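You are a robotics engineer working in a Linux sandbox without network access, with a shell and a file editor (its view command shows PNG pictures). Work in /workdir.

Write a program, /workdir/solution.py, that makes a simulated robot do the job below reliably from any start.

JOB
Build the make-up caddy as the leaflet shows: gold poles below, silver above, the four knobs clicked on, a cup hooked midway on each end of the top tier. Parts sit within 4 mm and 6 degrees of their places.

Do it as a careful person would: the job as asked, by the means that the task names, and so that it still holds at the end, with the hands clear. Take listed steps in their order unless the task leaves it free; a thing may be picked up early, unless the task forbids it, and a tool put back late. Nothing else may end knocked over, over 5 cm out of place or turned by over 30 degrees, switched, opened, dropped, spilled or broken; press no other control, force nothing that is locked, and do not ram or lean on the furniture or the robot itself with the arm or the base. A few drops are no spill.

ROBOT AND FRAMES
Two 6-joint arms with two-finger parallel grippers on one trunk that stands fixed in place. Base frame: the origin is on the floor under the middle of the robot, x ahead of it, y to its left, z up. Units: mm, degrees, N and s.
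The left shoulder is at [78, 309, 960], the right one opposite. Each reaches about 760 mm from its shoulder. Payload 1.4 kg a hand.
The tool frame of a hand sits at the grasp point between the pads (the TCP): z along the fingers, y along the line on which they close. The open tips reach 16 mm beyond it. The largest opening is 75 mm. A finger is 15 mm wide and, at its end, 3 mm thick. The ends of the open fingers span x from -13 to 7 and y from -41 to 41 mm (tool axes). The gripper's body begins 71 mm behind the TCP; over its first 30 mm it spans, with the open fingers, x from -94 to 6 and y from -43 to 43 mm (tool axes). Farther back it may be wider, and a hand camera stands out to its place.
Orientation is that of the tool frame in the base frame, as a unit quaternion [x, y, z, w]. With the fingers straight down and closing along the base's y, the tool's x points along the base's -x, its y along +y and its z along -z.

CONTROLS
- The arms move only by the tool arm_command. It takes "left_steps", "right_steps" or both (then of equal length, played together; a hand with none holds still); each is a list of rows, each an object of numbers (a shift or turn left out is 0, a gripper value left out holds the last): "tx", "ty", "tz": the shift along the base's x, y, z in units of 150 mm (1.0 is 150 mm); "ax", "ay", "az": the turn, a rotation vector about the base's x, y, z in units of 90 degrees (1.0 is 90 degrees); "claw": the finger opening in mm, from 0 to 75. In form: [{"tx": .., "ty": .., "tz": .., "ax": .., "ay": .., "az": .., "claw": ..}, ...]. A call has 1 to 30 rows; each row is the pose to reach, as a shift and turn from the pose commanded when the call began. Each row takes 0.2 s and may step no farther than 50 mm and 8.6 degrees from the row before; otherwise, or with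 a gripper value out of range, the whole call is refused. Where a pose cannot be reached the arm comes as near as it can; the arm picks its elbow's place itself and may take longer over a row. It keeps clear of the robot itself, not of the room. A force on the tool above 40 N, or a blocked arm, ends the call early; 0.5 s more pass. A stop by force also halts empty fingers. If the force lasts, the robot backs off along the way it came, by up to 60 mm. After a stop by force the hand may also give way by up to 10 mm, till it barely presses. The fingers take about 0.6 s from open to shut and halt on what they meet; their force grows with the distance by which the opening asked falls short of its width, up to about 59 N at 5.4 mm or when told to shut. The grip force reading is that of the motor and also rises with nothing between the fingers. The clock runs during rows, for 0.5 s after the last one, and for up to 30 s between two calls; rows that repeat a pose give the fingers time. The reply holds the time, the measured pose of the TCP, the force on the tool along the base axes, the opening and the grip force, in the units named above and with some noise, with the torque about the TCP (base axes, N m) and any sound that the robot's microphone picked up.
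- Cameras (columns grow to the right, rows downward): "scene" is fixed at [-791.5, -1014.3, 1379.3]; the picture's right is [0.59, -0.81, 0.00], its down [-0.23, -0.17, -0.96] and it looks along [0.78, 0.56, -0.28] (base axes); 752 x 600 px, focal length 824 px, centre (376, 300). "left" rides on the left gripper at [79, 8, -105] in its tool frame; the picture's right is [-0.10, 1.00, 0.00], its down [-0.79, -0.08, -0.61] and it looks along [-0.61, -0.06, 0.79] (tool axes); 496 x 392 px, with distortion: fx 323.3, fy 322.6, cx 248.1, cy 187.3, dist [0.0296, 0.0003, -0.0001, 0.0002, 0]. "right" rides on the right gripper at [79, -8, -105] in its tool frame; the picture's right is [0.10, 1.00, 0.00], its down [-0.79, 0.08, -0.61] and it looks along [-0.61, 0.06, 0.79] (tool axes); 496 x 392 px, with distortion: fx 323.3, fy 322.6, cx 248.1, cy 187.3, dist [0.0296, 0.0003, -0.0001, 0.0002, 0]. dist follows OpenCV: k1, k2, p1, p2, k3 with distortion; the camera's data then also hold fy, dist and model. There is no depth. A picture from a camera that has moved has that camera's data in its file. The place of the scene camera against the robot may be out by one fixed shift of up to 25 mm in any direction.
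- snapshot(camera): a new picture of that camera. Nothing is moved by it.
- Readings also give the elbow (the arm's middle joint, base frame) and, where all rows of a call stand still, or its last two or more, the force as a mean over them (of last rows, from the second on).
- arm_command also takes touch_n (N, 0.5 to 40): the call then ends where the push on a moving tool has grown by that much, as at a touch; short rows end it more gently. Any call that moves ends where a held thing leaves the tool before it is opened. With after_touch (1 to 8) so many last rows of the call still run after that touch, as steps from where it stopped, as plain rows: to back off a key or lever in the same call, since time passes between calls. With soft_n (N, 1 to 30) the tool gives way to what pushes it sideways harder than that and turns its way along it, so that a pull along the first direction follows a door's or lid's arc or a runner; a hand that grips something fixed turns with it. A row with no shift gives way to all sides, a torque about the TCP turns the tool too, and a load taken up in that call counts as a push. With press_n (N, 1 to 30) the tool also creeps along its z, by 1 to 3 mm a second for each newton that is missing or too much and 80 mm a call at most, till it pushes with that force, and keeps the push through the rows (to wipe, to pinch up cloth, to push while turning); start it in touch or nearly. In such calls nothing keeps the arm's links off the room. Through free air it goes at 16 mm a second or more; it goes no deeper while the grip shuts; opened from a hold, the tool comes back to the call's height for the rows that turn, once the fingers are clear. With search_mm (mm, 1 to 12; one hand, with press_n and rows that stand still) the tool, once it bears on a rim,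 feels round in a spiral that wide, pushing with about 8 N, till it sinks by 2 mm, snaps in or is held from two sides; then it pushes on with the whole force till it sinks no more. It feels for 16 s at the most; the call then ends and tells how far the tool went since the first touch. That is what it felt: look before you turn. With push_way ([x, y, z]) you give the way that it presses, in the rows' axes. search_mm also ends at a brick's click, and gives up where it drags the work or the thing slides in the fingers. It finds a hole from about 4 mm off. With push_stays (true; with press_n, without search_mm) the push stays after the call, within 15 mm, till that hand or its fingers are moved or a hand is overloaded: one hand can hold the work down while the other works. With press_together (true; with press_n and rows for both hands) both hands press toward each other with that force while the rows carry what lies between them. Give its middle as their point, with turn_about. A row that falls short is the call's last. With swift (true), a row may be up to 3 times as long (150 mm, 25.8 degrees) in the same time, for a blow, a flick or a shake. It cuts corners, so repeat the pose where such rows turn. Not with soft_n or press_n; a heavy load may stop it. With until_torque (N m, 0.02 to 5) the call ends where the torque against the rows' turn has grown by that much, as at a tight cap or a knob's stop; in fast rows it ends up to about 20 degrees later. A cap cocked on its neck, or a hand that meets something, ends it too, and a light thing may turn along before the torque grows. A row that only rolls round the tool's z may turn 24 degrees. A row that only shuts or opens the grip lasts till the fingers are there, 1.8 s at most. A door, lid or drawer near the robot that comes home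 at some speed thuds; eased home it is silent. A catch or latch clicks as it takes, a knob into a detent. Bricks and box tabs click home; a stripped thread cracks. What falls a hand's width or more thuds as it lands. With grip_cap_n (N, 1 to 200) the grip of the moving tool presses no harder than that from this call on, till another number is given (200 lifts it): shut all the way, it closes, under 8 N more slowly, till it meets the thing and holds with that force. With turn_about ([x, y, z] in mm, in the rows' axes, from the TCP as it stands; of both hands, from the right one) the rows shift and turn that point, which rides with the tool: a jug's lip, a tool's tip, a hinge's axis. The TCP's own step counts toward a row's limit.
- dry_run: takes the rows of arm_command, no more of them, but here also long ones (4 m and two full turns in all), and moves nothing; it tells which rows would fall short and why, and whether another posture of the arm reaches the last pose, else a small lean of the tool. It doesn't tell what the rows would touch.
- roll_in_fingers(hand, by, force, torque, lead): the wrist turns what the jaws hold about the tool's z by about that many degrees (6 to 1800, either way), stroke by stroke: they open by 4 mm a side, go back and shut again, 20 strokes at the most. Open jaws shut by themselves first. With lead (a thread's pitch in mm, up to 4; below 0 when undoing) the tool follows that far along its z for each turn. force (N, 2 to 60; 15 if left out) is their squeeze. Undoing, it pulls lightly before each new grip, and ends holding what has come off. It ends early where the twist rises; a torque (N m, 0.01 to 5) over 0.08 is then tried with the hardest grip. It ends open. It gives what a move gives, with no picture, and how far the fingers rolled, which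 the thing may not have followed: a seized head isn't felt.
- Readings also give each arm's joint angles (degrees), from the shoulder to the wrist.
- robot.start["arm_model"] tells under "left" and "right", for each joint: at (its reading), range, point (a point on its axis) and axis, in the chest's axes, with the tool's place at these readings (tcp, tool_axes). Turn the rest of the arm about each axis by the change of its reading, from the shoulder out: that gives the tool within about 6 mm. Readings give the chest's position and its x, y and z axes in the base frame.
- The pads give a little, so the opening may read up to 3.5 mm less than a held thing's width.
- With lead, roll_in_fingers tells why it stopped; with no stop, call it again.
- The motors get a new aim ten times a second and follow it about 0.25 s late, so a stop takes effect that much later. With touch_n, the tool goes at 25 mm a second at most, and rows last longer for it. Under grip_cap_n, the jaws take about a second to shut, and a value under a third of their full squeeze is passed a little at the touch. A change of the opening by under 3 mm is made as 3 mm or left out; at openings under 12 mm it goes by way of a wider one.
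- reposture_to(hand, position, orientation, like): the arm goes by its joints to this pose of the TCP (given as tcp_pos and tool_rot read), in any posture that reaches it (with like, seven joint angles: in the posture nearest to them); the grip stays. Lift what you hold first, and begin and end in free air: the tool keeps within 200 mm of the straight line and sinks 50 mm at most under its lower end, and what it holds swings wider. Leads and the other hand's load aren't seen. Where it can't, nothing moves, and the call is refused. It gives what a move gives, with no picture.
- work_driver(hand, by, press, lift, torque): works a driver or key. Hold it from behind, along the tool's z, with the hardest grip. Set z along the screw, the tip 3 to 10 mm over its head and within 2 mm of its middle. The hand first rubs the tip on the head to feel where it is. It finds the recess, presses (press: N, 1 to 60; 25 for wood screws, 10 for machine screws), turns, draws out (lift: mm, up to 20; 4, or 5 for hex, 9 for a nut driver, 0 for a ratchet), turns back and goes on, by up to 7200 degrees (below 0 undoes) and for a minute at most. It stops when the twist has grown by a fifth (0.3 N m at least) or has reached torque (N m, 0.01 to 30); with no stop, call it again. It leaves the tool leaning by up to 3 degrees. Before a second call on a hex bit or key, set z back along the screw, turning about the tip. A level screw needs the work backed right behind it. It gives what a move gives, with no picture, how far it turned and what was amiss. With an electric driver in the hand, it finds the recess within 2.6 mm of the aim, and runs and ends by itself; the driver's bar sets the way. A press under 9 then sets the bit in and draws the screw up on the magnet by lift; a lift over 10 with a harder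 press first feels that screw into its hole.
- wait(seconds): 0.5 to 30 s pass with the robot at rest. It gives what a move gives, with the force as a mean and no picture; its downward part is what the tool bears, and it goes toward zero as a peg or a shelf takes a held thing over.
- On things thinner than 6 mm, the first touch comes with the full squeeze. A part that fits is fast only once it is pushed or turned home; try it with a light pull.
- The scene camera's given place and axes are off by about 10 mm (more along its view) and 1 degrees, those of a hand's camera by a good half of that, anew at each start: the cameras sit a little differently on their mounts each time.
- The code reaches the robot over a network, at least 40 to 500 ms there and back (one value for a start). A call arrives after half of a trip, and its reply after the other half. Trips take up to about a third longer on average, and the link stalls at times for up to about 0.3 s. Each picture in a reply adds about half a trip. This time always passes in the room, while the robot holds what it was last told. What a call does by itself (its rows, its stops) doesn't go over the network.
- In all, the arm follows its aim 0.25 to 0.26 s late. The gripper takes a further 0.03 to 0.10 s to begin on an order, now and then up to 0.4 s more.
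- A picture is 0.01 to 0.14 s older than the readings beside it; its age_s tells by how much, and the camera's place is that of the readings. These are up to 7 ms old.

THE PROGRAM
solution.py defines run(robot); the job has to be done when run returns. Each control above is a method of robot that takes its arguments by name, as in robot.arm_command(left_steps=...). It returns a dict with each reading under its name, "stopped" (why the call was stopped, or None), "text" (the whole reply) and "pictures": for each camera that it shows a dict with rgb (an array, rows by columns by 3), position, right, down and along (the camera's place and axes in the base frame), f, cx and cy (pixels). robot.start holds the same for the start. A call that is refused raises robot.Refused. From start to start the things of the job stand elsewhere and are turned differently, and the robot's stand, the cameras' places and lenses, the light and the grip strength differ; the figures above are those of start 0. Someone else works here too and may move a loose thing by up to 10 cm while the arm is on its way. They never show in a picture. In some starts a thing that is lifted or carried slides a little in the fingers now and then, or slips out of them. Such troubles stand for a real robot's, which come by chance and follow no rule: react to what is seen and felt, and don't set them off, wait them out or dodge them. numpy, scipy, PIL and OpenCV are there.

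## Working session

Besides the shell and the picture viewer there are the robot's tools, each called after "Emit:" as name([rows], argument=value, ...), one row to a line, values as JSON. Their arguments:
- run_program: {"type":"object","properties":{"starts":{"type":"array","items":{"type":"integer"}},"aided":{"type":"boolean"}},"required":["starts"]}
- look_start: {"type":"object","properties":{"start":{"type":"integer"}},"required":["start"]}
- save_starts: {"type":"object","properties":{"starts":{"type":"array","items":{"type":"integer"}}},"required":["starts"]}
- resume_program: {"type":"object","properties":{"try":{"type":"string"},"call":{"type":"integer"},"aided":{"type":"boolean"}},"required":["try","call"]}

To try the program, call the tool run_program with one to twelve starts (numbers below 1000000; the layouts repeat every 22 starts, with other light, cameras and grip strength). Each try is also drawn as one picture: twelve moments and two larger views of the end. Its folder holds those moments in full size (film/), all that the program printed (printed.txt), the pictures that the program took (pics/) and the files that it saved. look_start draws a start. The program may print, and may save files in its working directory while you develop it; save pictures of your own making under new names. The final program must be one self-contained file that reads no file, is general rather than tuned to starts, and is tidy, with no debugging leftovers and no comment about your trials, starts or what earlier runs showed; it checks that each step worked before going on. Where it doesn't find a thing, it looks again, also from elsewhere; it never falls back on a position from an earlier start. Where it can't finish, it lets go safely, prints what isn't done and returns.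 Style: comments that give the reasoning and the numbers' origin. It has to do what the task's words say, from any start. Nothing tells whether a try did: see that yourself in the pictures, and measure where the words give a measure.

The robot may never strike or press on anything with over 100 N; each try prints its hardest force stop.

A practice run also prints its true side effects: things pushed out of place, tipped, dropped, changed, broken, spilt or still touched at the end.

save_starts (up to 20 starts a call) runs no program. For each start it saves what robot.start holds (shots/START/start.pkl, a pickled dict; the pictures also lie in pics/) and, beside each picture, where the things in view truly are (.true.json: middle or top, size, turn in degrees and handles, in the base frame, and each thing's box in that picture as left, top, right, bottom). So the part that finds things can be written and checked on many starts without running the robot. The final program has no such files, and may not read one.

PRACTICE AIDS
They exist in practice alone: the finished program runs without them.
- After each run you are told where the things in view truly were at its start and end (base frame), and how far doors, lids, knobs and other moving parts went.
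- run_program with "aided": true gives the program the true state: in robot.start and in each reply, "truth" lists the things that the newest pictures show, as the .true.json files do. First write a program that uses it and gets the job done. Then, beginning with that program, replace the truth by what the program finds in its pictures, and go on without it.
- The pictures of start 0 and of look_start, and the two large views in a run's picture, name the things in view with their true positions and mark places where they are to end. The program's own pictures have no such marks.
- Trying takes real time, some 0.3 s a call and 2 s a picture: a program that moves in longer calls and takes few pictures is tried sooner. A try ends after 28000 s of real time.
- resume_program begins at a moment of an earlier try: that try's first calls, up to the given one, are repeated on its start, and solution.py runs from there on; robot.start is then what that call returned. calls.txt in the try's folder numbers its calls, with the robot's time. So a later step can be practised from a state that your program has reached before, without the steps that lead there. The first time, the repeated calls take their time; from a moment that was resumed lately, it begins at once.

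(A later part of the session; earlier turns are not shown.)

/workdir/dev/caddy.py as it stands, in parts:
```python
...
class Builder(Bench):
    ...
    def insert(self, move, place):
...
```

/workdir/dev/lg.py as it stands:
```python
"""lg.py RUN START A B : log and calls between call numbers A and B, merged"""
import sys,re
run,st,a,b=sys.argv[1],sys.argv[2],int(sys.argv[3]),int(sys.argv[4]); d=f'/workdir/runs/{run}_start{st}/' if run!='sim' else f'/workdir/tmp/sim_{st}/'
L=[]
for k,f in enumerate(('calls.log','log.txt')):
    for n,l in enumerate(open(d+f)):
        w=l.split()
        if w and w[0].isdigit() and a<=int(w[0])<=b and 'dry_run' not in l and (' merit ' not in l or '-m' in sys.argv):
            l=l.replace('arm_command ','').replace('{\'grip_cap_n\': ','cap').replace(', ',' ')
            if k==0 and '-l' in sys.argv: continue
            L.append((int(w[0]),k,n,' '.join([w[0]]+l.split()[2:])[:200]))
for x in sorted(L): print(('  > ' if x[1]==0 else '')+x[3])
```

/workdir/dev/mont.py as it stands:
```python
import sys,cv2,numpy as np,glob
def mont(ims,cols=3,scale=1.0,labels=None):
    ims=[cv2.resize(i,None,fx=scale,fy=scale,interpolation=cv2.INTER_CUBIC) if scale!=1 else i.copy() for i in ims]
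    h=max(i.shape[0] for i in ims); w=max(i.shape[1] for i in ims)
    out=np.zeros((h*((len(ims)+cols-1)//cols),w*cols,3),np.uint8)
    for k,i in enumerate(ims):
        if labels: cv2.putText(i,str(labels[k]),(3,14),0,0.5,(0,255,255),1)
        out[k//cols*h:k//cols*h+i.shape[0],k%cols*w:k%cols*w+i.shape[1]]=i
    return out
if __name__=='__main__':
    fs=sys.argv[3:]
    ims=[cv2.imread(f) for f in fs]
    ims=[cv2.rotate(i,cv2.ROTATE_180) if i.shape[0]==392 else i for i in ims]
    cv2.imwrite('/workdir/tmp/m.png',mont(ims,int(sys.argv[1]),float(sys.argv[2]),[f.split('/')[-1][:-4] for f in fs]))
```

```bash
cd /workdir; python3 dev/lg.py 018 31 800 880 -l | cut -c1-150 | grep -v "push\|watched"| head -40; echo; python3 dev/lg.py 018 33 860 1050 -l | cut -c1-150 | grep -v "watched" | head -110
```

```text
802 look ((tier 0.90) (tier 0.84))
802 gap 12 [-0.5 -0.2 33.8 -0.1 0.1 -0.2] [0.3 -0.6 -0.4 -0.0 0.0 -0.2]
807 look ((tier 0.91) (tier 0.82))
807 gap 3 [0.3 0.7 24.6 0.2 -0.1 -0.1] [-0.4 0.9 -0.3 -0.0 0.0 -0.0]
809 look ((tier 0.93) (tier 0.82))
809 gap 3 [0.4 0.7 24.6 0.2 -0.1 -0.2] [0.1 0.0 -0.1 -0.0 0.0 -0.0]
816 eased [1.4 0.4 5.5 0.1 -0.2 -0.0] [-1.4 -1.3 -2.2] True
820 look ((tier 0.89))
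820 seated [0.7 0.5 -0.1 0.3 0.6 -0.0]
821 done upper tier cpu 188.71 rss 343
821 == knob 1
821 direct (2.48 inf 2.95 1.26) right
827 look ((knob 0.69))
827 pick knob [0.6 -0.0 -0.1 -0.1 -0.0 -0.6]
831 refit knob 0.36 51 0.71 48 4.54 16.59
831 look ((knob 0.67))
831 pick knob [3.9 6.5 -1.5 -0.2 -0.1 -1.5]
840 at [-0.6 -2.0 -1.6 -0.4 0.2 -0.2] [-0.7 0.8 2.5]
841 width 18.50 21.00
844 look ((knob 0.79))
844 held [0.0 0.7 -1.9 -0.0 0.3 0.1] 18.50
844 watch -0.43 281 [15.5 193.9 69.7] False
847 look ((tier 0.79))
853 refit knob 0.45 22 0.91 22 0.00 10.00
853 look ((knob 0.78) (tier 0.91))
853 hover [2.9 0.6 -6.2 0.1 0.7 0.1]
858 look ((knob 0.81) (tier 0.89))
858 watch -0.60 274 [15.9 209.0 44.4] False
862 look ((knob 0.67) (tier 0.90))
862 gap 12 [2.0 3.8 27.0 4.6 -1.8 -0.0] [1.0 2.4 4.7 4.4 -1.5 -0.0]
866 look ((knob 0.76) (tier 0.88))
866 gap 3 [-0.5 -0.0 12.8 -0.3 -0.6 0.0] [-0.0 -0.2 0.8 -0.1 -0.7 0.0]
869 look ((knob 0.77) (tier 0.86))
869 gap 3 [0.2 -0.0 12.8 -0.8 -0.1 0.0] [0.3 -0.1 0.5 -0.8 0.2 0.0]
873 eased [-1.5 0.8 13.6 1.1 0.1 -0.0] [-2.3 1.0 -1.5] False
873 missed [-1.5 0.8 13.6 1.1 0.1 -0.0] [-2.3 1.0 -1.5]
876 look ((knob 0.75) (tier 0.92))
876 hover [5.5 0.2 -10.5 -1.3 2.3 -0.6]
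880 look ((knob 0.81) (tier 0.91))
880 gap 12 [0.7 0.2 21.3 -0.6 -0.1 0.0] [-0.4 0.9 0.3 -0.7 -0.0 0.0]

861 at [0.2 0.4 -0.5 -0.0 -0.2 0.2] [-3.1 2.0 3.7]
862 width 35.10 34
864 look ((knob 0.66))
864 held [1.4 0.2 2.0 -0.3 -0.0 -0.2] 35.10
873 kept knob 0.59 70 0.67 68 0.50 5.72
874 push [-1.9 0.3 -6.3 0.2 0.0 -0.2] 780.23 [-2.2 0.9 0.0] -1.31 snap
875 push [-0.3 0.5 -2.8 -0.1 0.3 0.1] 777.35 [-3.1 1.3 2.3] 0.82 snap
875 down [-0.4 0.5 -0.6 -0.1 -0.0 0.0] [-3.1 1.3 2.3]
878 look ((knob 0.74))
878 rests [-1.4 -0.3 0.0 0.0 0.0 -0.2]
878 direct (3.44) left
882 look ((knob 0.83))
882 pick knob [-0.3 -0.7 -0.0 0.2 -0.0 0.3]
886 look ((knob 0.59))
886 pick knob [-0.4 -0.7 -0.1 0.4 -0.1 0.4]
889 at [0.3 -0.2 -0.7 0.1 -0.3 -0.2] [-2.7 0.8 3.4]
890 width 19.10 21.00
893 kept knob 0.37 27 0.42 26 0.13 1.37
893 look ((knob 0.41))
893 held [-0.6 -0.2 -0.2 0.1 0.1 -0.1] 19.10
893 watch -1.44 127 [-48.7 -376.0 30.7] False
896 look ((tier 0.72))
900 look ((knob 0.67) (tier 0.89))
900 hover [-0.1 0.0 0.3 0.1 0.7 -0.1]
904 look ((knob 0.73) (tier 0.90))
904 gap 12 [-0.7 0.9 22.6 0.8 1.4 0.0] [0.1 0.5 -0.0 0.1 1.0 0.0]
909 look ((knob 0.70) (tier 0.90))
909 gap 3 [1.8 -0.5 14.8 0.6 -0.0 -0.0] [0.7 0.2 -0.3 0.3 0.5 0.0]
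914 push [1.4 -0.2 -4.4 -0.1 -0.2 -0.1] 997.08 [-1.7 1.8 -0.7] 0.60
915 push [0.7 0.5 -0.9 -0.4 -0.9 -0.2] 996.19 [1.4 -2.0 6.8] 4.68
916 eased [1.9 1.0 11.0 -0.2 -0.6 -0.0] [-2.3 0.9 -0.6] False
916 missed [1.9 1.0 11.0 -0.2 -0.6 -0.0] [-2.3 0.9 -0.6]
919 look ((knob 0.76) (tier 0.90))
919 hover [0.4 0.2 -0.2 0.6 0.0 0.3]
921 look ((knob 0.77) (tier 0.89))
921 gap 12 [0.6 -0.3 23.1 -0.0 -0.7 -0.0] [0.1 -0.5 0.4 -0.3 0.2 0.0]
925 look ((knob 0.65) (tier 0.89))
925 gap 3 [-0.9 0.5 11.1 0.6 0.4 -0.0] [-0.7 -0.3 -0.6 0.1 0.1 -0.0]
928 push [-0.6 -0.3 -4.7 -0.2 -0.1 -0.0] 996.09 [1.1 -1.5 0.3] 0.29
929 push [0.2 -0.3 -0.8 -0.1 -0.5 -0.1] 995.26 [0.7 -0.9 5.7] 4.47
930 eased [0.8 -1.4 9.7 -0.0 -0.3 -0.0] [-2.5 2.3 -0.7] False
930 missed [0.8 -1.4 9.7 -0.0 -0.3 -0.0] [-2.5 2.3 -0.7]
933 look ((knob 0.76) (tier 0.87))
933 hover [0.6 0.2 -0.5 0.8 -1.4 0.2]
937 look ((knob 0.63) (tier 0.88))
937 gap 12 [-0.9 0.2 19.0 0.1 0.4 0.0] [1.1 0.9 -0.1 0.2 0.2 0.0]
942 look ((knob 0.65) (tier 0.88))
942 gap 3 [-0.4 -0.4 12.5 0.1 -0.3 -0.0] [0.0 -0.2 -0.4 0.2 -0.1 -0.0]
943 push [-0.2 0.4 -4.1 0.3 -0.3 -0.1] 997.56 [-1.9 1.9 0.2] 0.92
944 push [0.4 1.3 -0.2 0.3 -0.5 0.0] 997.36 [-1.6 1.8 2.0] 5.71
945 push [1.0 1.1 -1.0 0.8 -0.3 -0.1] 996.41 [-2.2 0.8 7.2] 9.76
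946 eased [-0.2 1.2 10.9 0.6 -0.4 -0.0] [-1.5 2.1 -0.4] False
946 missed [-0.2 1.2 10.9 0.6 -0.4 -0.0] [-1.5 2.1 -0.4]
949 look ((knob 0.76) (tier 0.91))
949 hover [-0.0 -0.1 0.5 0.8 0.5 0.5]
952 look ((knob 0.65) (tier 0.90))
952 gap 12 [-2.1 -3.1 21.1 -0.9 0.8 0.0] [-1.3 -1.0 0.3 -0.6 0.5 0.0]
957 look ((knob 0.64) (tier 0.85))
957 watch -1.01 142 [-41.5 -343.5 46.2] False
961 look ((knob 0.68) (tier 0.88))
961 gap 3 [0.1 -1.3 10.6 0.3 -0.1 -0.0] [0.6 -0.0 -0.3 0.2 0.3 0.0]
967 push [-0.0 0.2 -3.6 -0.4 -0.3 -0.0] 996.44 [1.6 -1.6 1.1] 1.34
968 push [0.4 0.9 -0.4 -0.1 -1.0 0.0] 996.09 [-1.7 2.3 1.9] 6.00
969 push [0.1 0.2 -1.7 0.4 -0.5 -0.1] 994.54 [-2.0 2.0 8.0] 9.41
970 eased [0.3 -3.0 8.6 -0.2 -0.5 -0.0] [-1.6 0.6 -0.7] False
970 missed [0.3 -3.0 8.6 -0.2 -0.5 -0.0] [-1.6 0.6 -0.7]
971 TROUBLE knob 2 the knob does not go home
972 done knob 2 cpu 196.06 rss 358
973 == knob 2
973 detour 2.07 left [545.7 75.5 762.3]
976 refit knob 0.30 27 0.73 27 2.67 11.80
981 kept knob 0.43 27 0.53 29 0.00 2.83
982 push [-0.4 0.5 -5.5 -0.0 0.1 0.2] 777.44 [-1.1 -0.1 -0.5] -0.49
983 push [-0.1 0.4 -4.5 -0.1 0.4 0.3] 772.93 [-3.1 0.5 0.7] 0.01
983 down [-0.0 0.3 -2.1 -0.1 -0.0 0.2] [-3.1 0.5 0.7]
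987 look ((knob 0.81))
987 rests [-0.4 -2.3 -0.1 0.3 -0.4 2.9]
987 direct (2.45) left
992 kept knob 0.58 62 0.61 62 0.00 2.00
992 look ((knob 0.57))
992 pick knob [0.3 0.5 0.1 0.0 -0.0 0.2]
997 look ((knob 0.70))
997 pick knob [0.0 0.5 0.1 0.2 0.1 -0.5]
1002 at [-0.8 0.2 -0.6 0.1 0.3 0.1] [-0.9 0.4 3.6]
1003 width 19.10 21.00
1006 look ((knob 0.89))
1006 held [1.4 0.1 0.1 0.2 -2.0 -0.1] 19.10
1006 watch 0.09 184 [40.5 -211.6 66.6] False
1009 look ((tier 0.83))
1013 look ((knob 0.68) (tier 0.84))
1013 hover [0.2 -0.5 1.3 0.1 0.4 0.0]
1018 look ((knob 0.70) (tier 0.87))
1018 gap 12 [1.9 -0.7 23.7 0.0 -0.5 -0.0] [1.1 0.1 0.7 0.2 -0.1 -0.0]
1022 look ((knob 0.69) (tier 0.90))
1022 gap 3 [0.7 0.4 11.7 0.3 -0.1 -0.0] [0.6 0.5 0.2 0.1 0.0 0.0]
1027 push [0.0 -0.1 -2.3 -0.1 -0.1 0.1] 994.86 [0.9 0.4 1.2] 2.68
1028 push [0.3 0.9 -3.7 -0.2 -0.4 0.2] 991.15 [0.3 -0.8 1.3] 3.97
1029 push [0.1 -0.2 -5.3 -0.2 -0.1 -0.3] 985.95 [-1.6 1.6 -1.7] 3.71
1030 push [1.8 -1.9 -0.8 -0.5 -0.7 0.1] 985.16 [-2.2 1.6 1.4] 8.00
1031 push [2.7 -1.1 -0.8 -0.6 -0.7 0.2] 984.56 [-0.6 0.2 3.0] 12.31
1032 push [0.7 -0.8 -2.1 -0.3 -0.3 -0.2] 982.61 [-0.3 0.1 7.3] 31.46
1033 push [1.3 -0.8 -2.3 0.2 -0.0 -0.0] 980.35 [0.0 0.5 10.9] 41.89
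1034 push [1.1 -0.3 -1.8 0.2 0.1 -0.0] 978.56 [-0.7 -0.4 13.0] 52.73
1035 push [1.6 -0.2 -2.9 0.2 0.2 -0.2] 975.67 [-1.2 1.3 17.6] 62.46 snap
1036 eased [-0.9 0.0 0.9 -0.2 0.1 0.0] [-0.4 -0.5 -0.6] True snap
1040 look ((knob 0.82))
1040 seated [-0.0 0.1 -0.1 -0.1 -0.0 -0.0] snap
1041 done knob 2 cpu 204.87 rss 358
1041 == knob 3
1041 direct (inf 8.03) right
```

```bash
cd /workdir; for x in "41 738 751" "41 775 787" "41 948 961" "37 122 134" "37 678 696" "31 742 751" "31 128 144"; do set -- $x; echo "=== $1"; python3 dev/lg.py 018 $1 $2 $3 | cut -c1-150 | grep -v "merit\|dry_run\|prepare\|review\|done"| sed 's/ w [0-9.]* [0-9.]*$//' | tail -17; done
```

```text
=== 41
740 look ((knob 0.76))
740 seated [0.0 0.4 -0.1 -0.1 -0.0 0.0] snap
741 == knob 3
741 direct (inf 5.28) left
  > 742 left 3 [0.0 0.0 0.0 0.0 0.0 0.0] 29.0 cap200} [486.8 151.1 1015.3] F [-0.1 -0.3 1.1]
  > 744 left 9 [-163.8 40.6 -213.6 -13.4 19.7 44.0] [322.5 190.9 802.8] F [0.4 -0.1 -0.8]
745 look ((knob 0.84))
745 pick knob [-0.1 -0.5 -0.0 0.1 -0.0 -0.3]
  > 746 left 3 [0.2 1.6 -12.0 0.2 0.0 0.2] [322.9 191.3 791.6] F [-0.5 0.4 0.6]
  > 747 left 2 [-0.1 1.1 -7.3 0.3 0.0 0.0] [322.1 192.7 783.8] F [0.4 -0.3 0.9]
  > 748 left 1 [0.7 -0.4 -4.5 0.0 -0.1 -0.2] [322.8 192.0 779.3] F [0.6 0.1 0.5]
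749 look ((knob 0.64))
749 pick knob [-0.2 -0.7 0.0 0.1 -0.1 -0.6]
  > 750 left 3 [-0.9 -0.2 -12.0 -0.0 0.2 -0.5] [322.0 192.9 766.6] F [-1.4 1.0 1.5]
  > 751 left 2 [0.1 -1.1 -6.0 -0.2 -0.7 -0.2] [321.9 192.0 762.4] F [-4.3 3.8 8.8]
751 at [0.2 -0.2 -5.7 0.0 0.1 0.3] [-4.3 3.8 8.8]
751 TROUBLE knob 3 the hand does not get down to the knob
=== 41
  > 775 right 9 [-8.4 -24.7 -52.0 16.5 -16.5 45.1] [291.3 -18.9 911.7] F [0.7 0.6 0.4]
776 == knob 3
776 direct (inf 5.55) left
  > 777 left 3 [0.0 0.0 0.0 0.0 0.0 0.0] 29.0 cap200} [224.2 174.1 931.2] F [-0.7 0.1 -0.3]
  > 779 left 11 [98.7 17.1 -130.2 -18.1 -23.5 -43.3] [323.3 191.9 801.6] F [0.2 0.4 0.6]
780 look ((knob 0.80))
780 pick knob [0.7 -1.2 0.2 -0.0 -0.0 -0.1]
  > 781 left 3 [0.3 -0.7 -12.0 0.2 -0.2 -0.2] [323.3 190.7 789.7] F [0.1 -0.3 0.4]
  > 782 left 2 [-0.1 0.1 -6.6 0.3 -0.1 -0.1] [322.8 189.4 783.1] F [-0.3 0.3 -0.5]
  > 783 left 1 [0.4 1.3 -5.0 0.0 0.1 0.5] [322.5 190.9 778.3] F [0.3 0.8 0.9]
784 look ((knob 0.61))
784 pick knob [0.7 -1.1 0.2 -0.1 -0.2 -0.1]
  > 785 left 3 [0.6 -0.3 -12.0 -0.2 -0.2 -0.0] [323.4 190.6 766.2] F [-0.6 -0.5 1.1]
  > 786 left 2 [-0.3 0.3 -6.0 -0.1 -0.2 0.1] [320.9 188.9 761.1] F [-0.3 -0.4 -0.5]
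  > 787 left 1 [2.2 2.0 -4.8 1.0 -0.5 -0.0] [320.0 186.5 758.0] F [-4.0 1.1 6.7]
787 at [3.1 4.1 -1.8 1.7 -0.6 1.0] [-4.0 1.1 6.7]
787 TROUBLE knob 3 the hand does not get down to the knob
=== 41
951 down [0.0 -0.5 0.1 0.0 -0.1 -0.3] [-0.4 2.7 0.5]
  > 952 left 3 [0.0 0.0 0.0 0.0 0.0 0.0] 35.0 cap200} [372.3 -208.6 776.0] F [0.0 0.6 1.0]
  > 953 left 4 [0.6 0.5 44.4 0.0 0.0 0.0] [373.2 -209.8 816.9] F [0.5 -2.4 -0.8]
954 kept knob 0.58 101 0.65 102 2.00 7.34
954 look ((knob 0.57))
954 rests [-0.1 -0.7 -0.1 -0.0 -0.2 0.3]
954 direct (1.25) right
  > 955 right 3 [0.0 0.0 0.0 0.0 0.0 0.0] 35.0 cap200} [394.3 -54.1 1017.6] F [-1.0 -0.3 -1.4]
  > 957 right 15 [-17.7 -152.9 -202.6 -21.8 33.3 -21.9] [379.0 -206.2 817.4] F [3.3 -1.5 3.7]
958 look ((knob 0.50))
958 pick knob [0.0 -0.0 0.0 0.0 0.0 -0.0]
  > 959 right 3 [-3.6 -0.4 -12.0 -1.0 1.4 -0.0] [377.0 -206.7 804.2] F [2.5 -1.7 6.0]
  > 960 right 2 [-1.4 -0.1 -7.8 0.3 0.2 -0.1] [373.0 -207.1 799.7] F [4.6 -1.0 8.0]
961 look ((knob 0.50))
961 pick knob [0.0 -0.0 0.0 0.0 0.0 -0.0]
961 at [2.4 0.1 -30.1 0.1 -0.8 0.3] [4.6 -1.0 8.0]
961 TROUBLE knob 4 the hand does not get down to the knob
=== 37
  > 123 left 3 [0.0 0.0 0.0 0.0 0.0 0.0] 35.0 cap200} [327.2 -14.1 818.0] F [0.0 -0.8 0.2]
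124 look ((knob 0.79))
124 pick knob [0.1 -0.6 0.2 0.1 -0.1 -0.4]
  > 125 left 3 [-2.6 -2.9 -12.0 -0.2 -0.4 -0.3] [322.4 -17.6 806.4] F [0.2 0.4 2.2]
  > 126 left 2 [2.3 0.6 -6.5 -0.1 -0.0 -0.0] [324.7 -17.6 797.7] F [-0.9 0.6 0.2]
  > 127 left 1 [0.0 0.7 -2.8 0.2 -0.1 -0.1] [325.5 -17.0 796.0] F [0.4 0.4 -0.2]
128 refit knob 0.59 58 0.79 58 0.39 12.00
128 look ((knob 0.75))
128 pick knob [1.2 -0.7 0.8 -0.7 -0.9 -0.2]
  > 129 left 3 [1.4 0.2 -12.0 -0.5 -0.9 0.2] [325.5 -17.4 784.5] F [-1.3 -0.1 1.1]
  > 130 left 2 [1.3 0.6 -6.8 -0.2 -0.1 0.3] [331.5 -19.2 782.1] F [0.3 -0.4 2.3]
  > 131 left 2 [-4.7 2.4 -6.0 0.7 1.0 0.1] [330.5 -20.9 781.8] F [0.6 -0.3 3.3]
  > 132 left 2 [-3.6 4.1 -6.0 1.5 1.7 0.2] [329.7 -19.3 781.3] F [-0.7 -1.1 5.8]
  > 133 left 2 [-2.1 1.9 -6.0 1.1 1.1 -0.2] [331.9 -21.2 780.8] F [-0.8 -0.7 6.8]
  > 134 left 1 [-2.5 2.2 -4.1 0.6 0.6 -0.1] [331.1 -22.8 780.2] F [-0.1 -0.8 7.9]
134 at [-4.3 6.2 -7.1 1.3 1.3 0.1] [-0.1 -0.8 7.9]
134 TROUBLE base the hand does not get down to the knob
=== 37
688 look ((tier 0.69))
688 pick tier [-14.8 -82.7 13.4 -3.1 13.9 -21.4]
688 TROUBLE upper tier the tier has moved
  > 690 left 3 [0.0 0.0 0.0 0.0 0.0 0.0] 22.0 cap200} [602.9 233.2 827.8] F [-0.3 -0.5 0.3]
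690 == upper tier
690 direct (0.65) left
  > 692 left 7 [22.8 -90.7 1.2 -2.3 13.2 -21.8] [625.2 146.8 828.7] F [-3.6 1.3 -0.3]
693 refit tier 0.24 91 0.69 96 12.32 41.07
693 look ((tier 0.67))
693 pick tier [1.2 4.5 0.3 -3.4 2.2 4.6]
  > 694 left 3 [-5.2 3.7 -12.0 -3.5 2.8 3.7] [618.6 148.8 816.6] F [0.8 -0.4 -0.4]
  > 695 left 3 [1.1 1.7 -12.0 -0.4 -0.1 0.5] [619.9 150.0 807.7] F [-1.3 0.6 7.8]
696 refit tier 0.25 130 0.47 135 4.36 29.31
696 look ((tier 0.48))
696 pick tier [0.7 6.1 -2.7 -2.8 1.2 2.1]
696 at [3.4 0.8 -32.8 0.8 -1.1 -2.2] [-1.3 0.6 7.8]
696 TROUBLE upper tier the hand does not get down to the tier
=== 31
742 watched 121.26 143.31
742 gap 12 [0.5 -0.9 35.9 -0.2 -0.3 0.1] [1.0 0.7 1.2 0.0 -0.1 0.1]
  > 743 left 2 [-0.4 0.7 -6.0 0.2 0.3 -0.1] [429.0 13.6 1002.1] F [-0.6 0.2 -1.7]
  > 744 left 1 [-0.9 -0.3 -5.5 -0.0 0.0 -0.2] [427.7 13.1 995.9] F [-0.3 0.3 -1.6]
746 look ((tier 0.84) (tier 0.84))
746 watched 109.54 114.00
746 gap 3 [-0.3 -0.3 23.8 0.3 0.3 0.1] [-0.0 -0.2 0.1 0.1 0.1 -0.0]
  > 747 left 2 [0.3 0.5 -5.4 -0.3 -0.3 -0.1] [427.7 14.0 990.6] F [-0.1 -0.5 -0.8]
747 push [-0.3 0.5 -5.0 0.0 0.1 0.1] 982.68 [-0.1 -0.5 -0.8] -0.05
  > 748 left 2 [0.3 -0.5 -5.0 -0.0 -0.1 -0.1] [428.1 14.8 983.6] F [0.4 -1.2 0.1]
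748 push [0.2 1.3 -7.0 -0.0 -0.3 -0.0] 975.61 [0.4 -1.2 0.1] -2.03
  > 749 left 2 [-0.2 -1.3 -5.0 0.0 0.3 0.0] [428.3 13.0 980.6] F [0.1 0.1 -0.9]
749 push [0.4 -0.5 -3.1 -0.1 -0.1 -0.1] 972.60 [0.1 0.1 -0.9] -0.07
  > 750 left 2 [-0.4 0.4 -4.8 0.1 0.1 0.1] [428.1 12.3 975.0] F [-1.3 0.7 -0.9]
750 push [0.2 -1.1 -5.8 0.0 0.0 -0.1] 967.00 [-1.3 0.7 -0.9] -0.85
  > 751 left 2 [-0.2 1.1 -5.1 -0.0 -0.0 0.1] [428.0 12.7 974.5] F [-0.3 -0.2 -0.7]
751 TROUBLE upper tier the left arm was held back from the robot itself
=== 31
  > 133 right 3 [-3.1 3.2 -12.0 0.3 0.1 0.2] [375.8 -63.5 828.3] F [-0.1 -0.5 -1.1]
  > 134 right 3 [1.4 -0.7 -12.0 0.3 0.1 -0.2] [377.1 -64.4 815.6] F [-1.1 -0.7 -1.0]
  > 135 right 2 [0.1 0.2 -8.7 0.1 -0.3 0.1] [376.2 -63.8 807.4] F [-1.2 -0.3 -2.0]
  > 136 right 1 [1.0 -0.4 -5.5 0.0 -0.0 0.0] [378.8 -62.6 802.5] F [-0.6 -0.1 -0.6]
  > 137 right 1 [-1.6 -1.7 -0.6 -0.3 0.3 0.0] [379.6 -62.4 801.5] F [1.2 -0.3 -0.4]
  > 139 right 2 [-1.5 -1.1 -4.3 -0.9 0.8 -0.3] [380.7 -60.9 799.9] F [-0.7 0.0 2.2]
139 push [2.8 2.6 -2.5 0.8 -0.7 0.4] 802.11 [-0.7 0.0 2.2] 2.69
  > 140 right 2 [-2.8 -2.7 -4.4 -0.8 0.7 -0.4] [380.0 -60.7 797.8] F [-0.8 -0.9 4.4]
140 push [2.2 2.8 -2.8 1.0 -0.8 0.4] 799.97 [-0.8 -0.9 4.4] 5.03
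140 down [2.7 3.9 5.0 1.0 -0.8 0.4] [-0.8 -0.9 4.4]
  > 141 right 3 [0.0 0.0 0.0 0.0 0.0 0.0] 22.0 cap200} [380.6 -59.9 798.5] F [0.5 0.6 -0.5]
  > 142 right 4 [0.4 -0.3 40.5 -0.0 -0.0 -0.0] [374.7 -67.7 831.7] F [-0.2 -0.6 -0.7]
  > 143 right 2 [6.2 7.3 7.4 1.8 -1.9 0.6] [381.2 -61.1 840.1] F [2.3 -0.4 -0.4]
144 refit base 0.51 139 0.83 123 23.13 38.67
144 look ((base 0.80))
144 rests [13.2 22.9 -1.9 3.0 1.0 0.6]
144 TROUBLE base the base does not stand right
```

```bash
cd /workdir; python3 - <<'EOF'
import sys; sys.path.insert(0,'/workdir/dev')
import cv2,numpy as np
from mont import mont
L=[(41,749),(41,784),(41,958),(41,961),(37,128),(31,691)]
ims=[cv2.imread('/workdir/runs/018_start%d/ov/%04d.jpg'%x)[:, :992] for x in L]
cv2.imwrite('/workdir/tmp/m.png',mont(ims,3,0.66,L))
EOF
grep "^962\|^752" runs/018_start41/truth.log | cut -c1-700
```

```text
752 knob 3 | base [433 -32 775] y89 t0 | tier [434 -32 955] y-91 t0 | tier [434 -32 877] y90 t0 | gold [482 56 833] y-46 t0 | silver [481 -121 919] y-106 t0 | gold [386 57 833] y-91 t0 | silver [386 57 919] y-90 t0 | gold [384 -119 833] y-58 t0 | silver [384 -119 919] y-74 t0 | gold [480 -120 833] y-104 t0 | silver [482 56 919] y-76 t0 | cup [511 229 776] y-144 t0 | cup [429 -317 776] y91 t0 | knob [561 32 764] y86 t83 | knob [329 182 758] y154 t107 | knob [481 -121 973] y-83 t0
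962 knob 4 | base [433 -32 775] y89 t0 | tier [434 -32 955] y-91 t0 | tier [434 -32 877] y90 t0 | silver [481 -121 919] y-106 t0 | silver [387 57 919] y-90 t0 | gold [384 -119 833] y-58 t0 | silver [385 -119 919] y-74 t0 | gold [481 -121 833] y-104 t0 | cup [429 -317 776] y91 t0 | knob [369 -207 764] y-120 t83 | knob [481 -121 973] y-83 t0 | knob [482 55 973] y169 t0 | board [499 -79 758] y-90 t0
```

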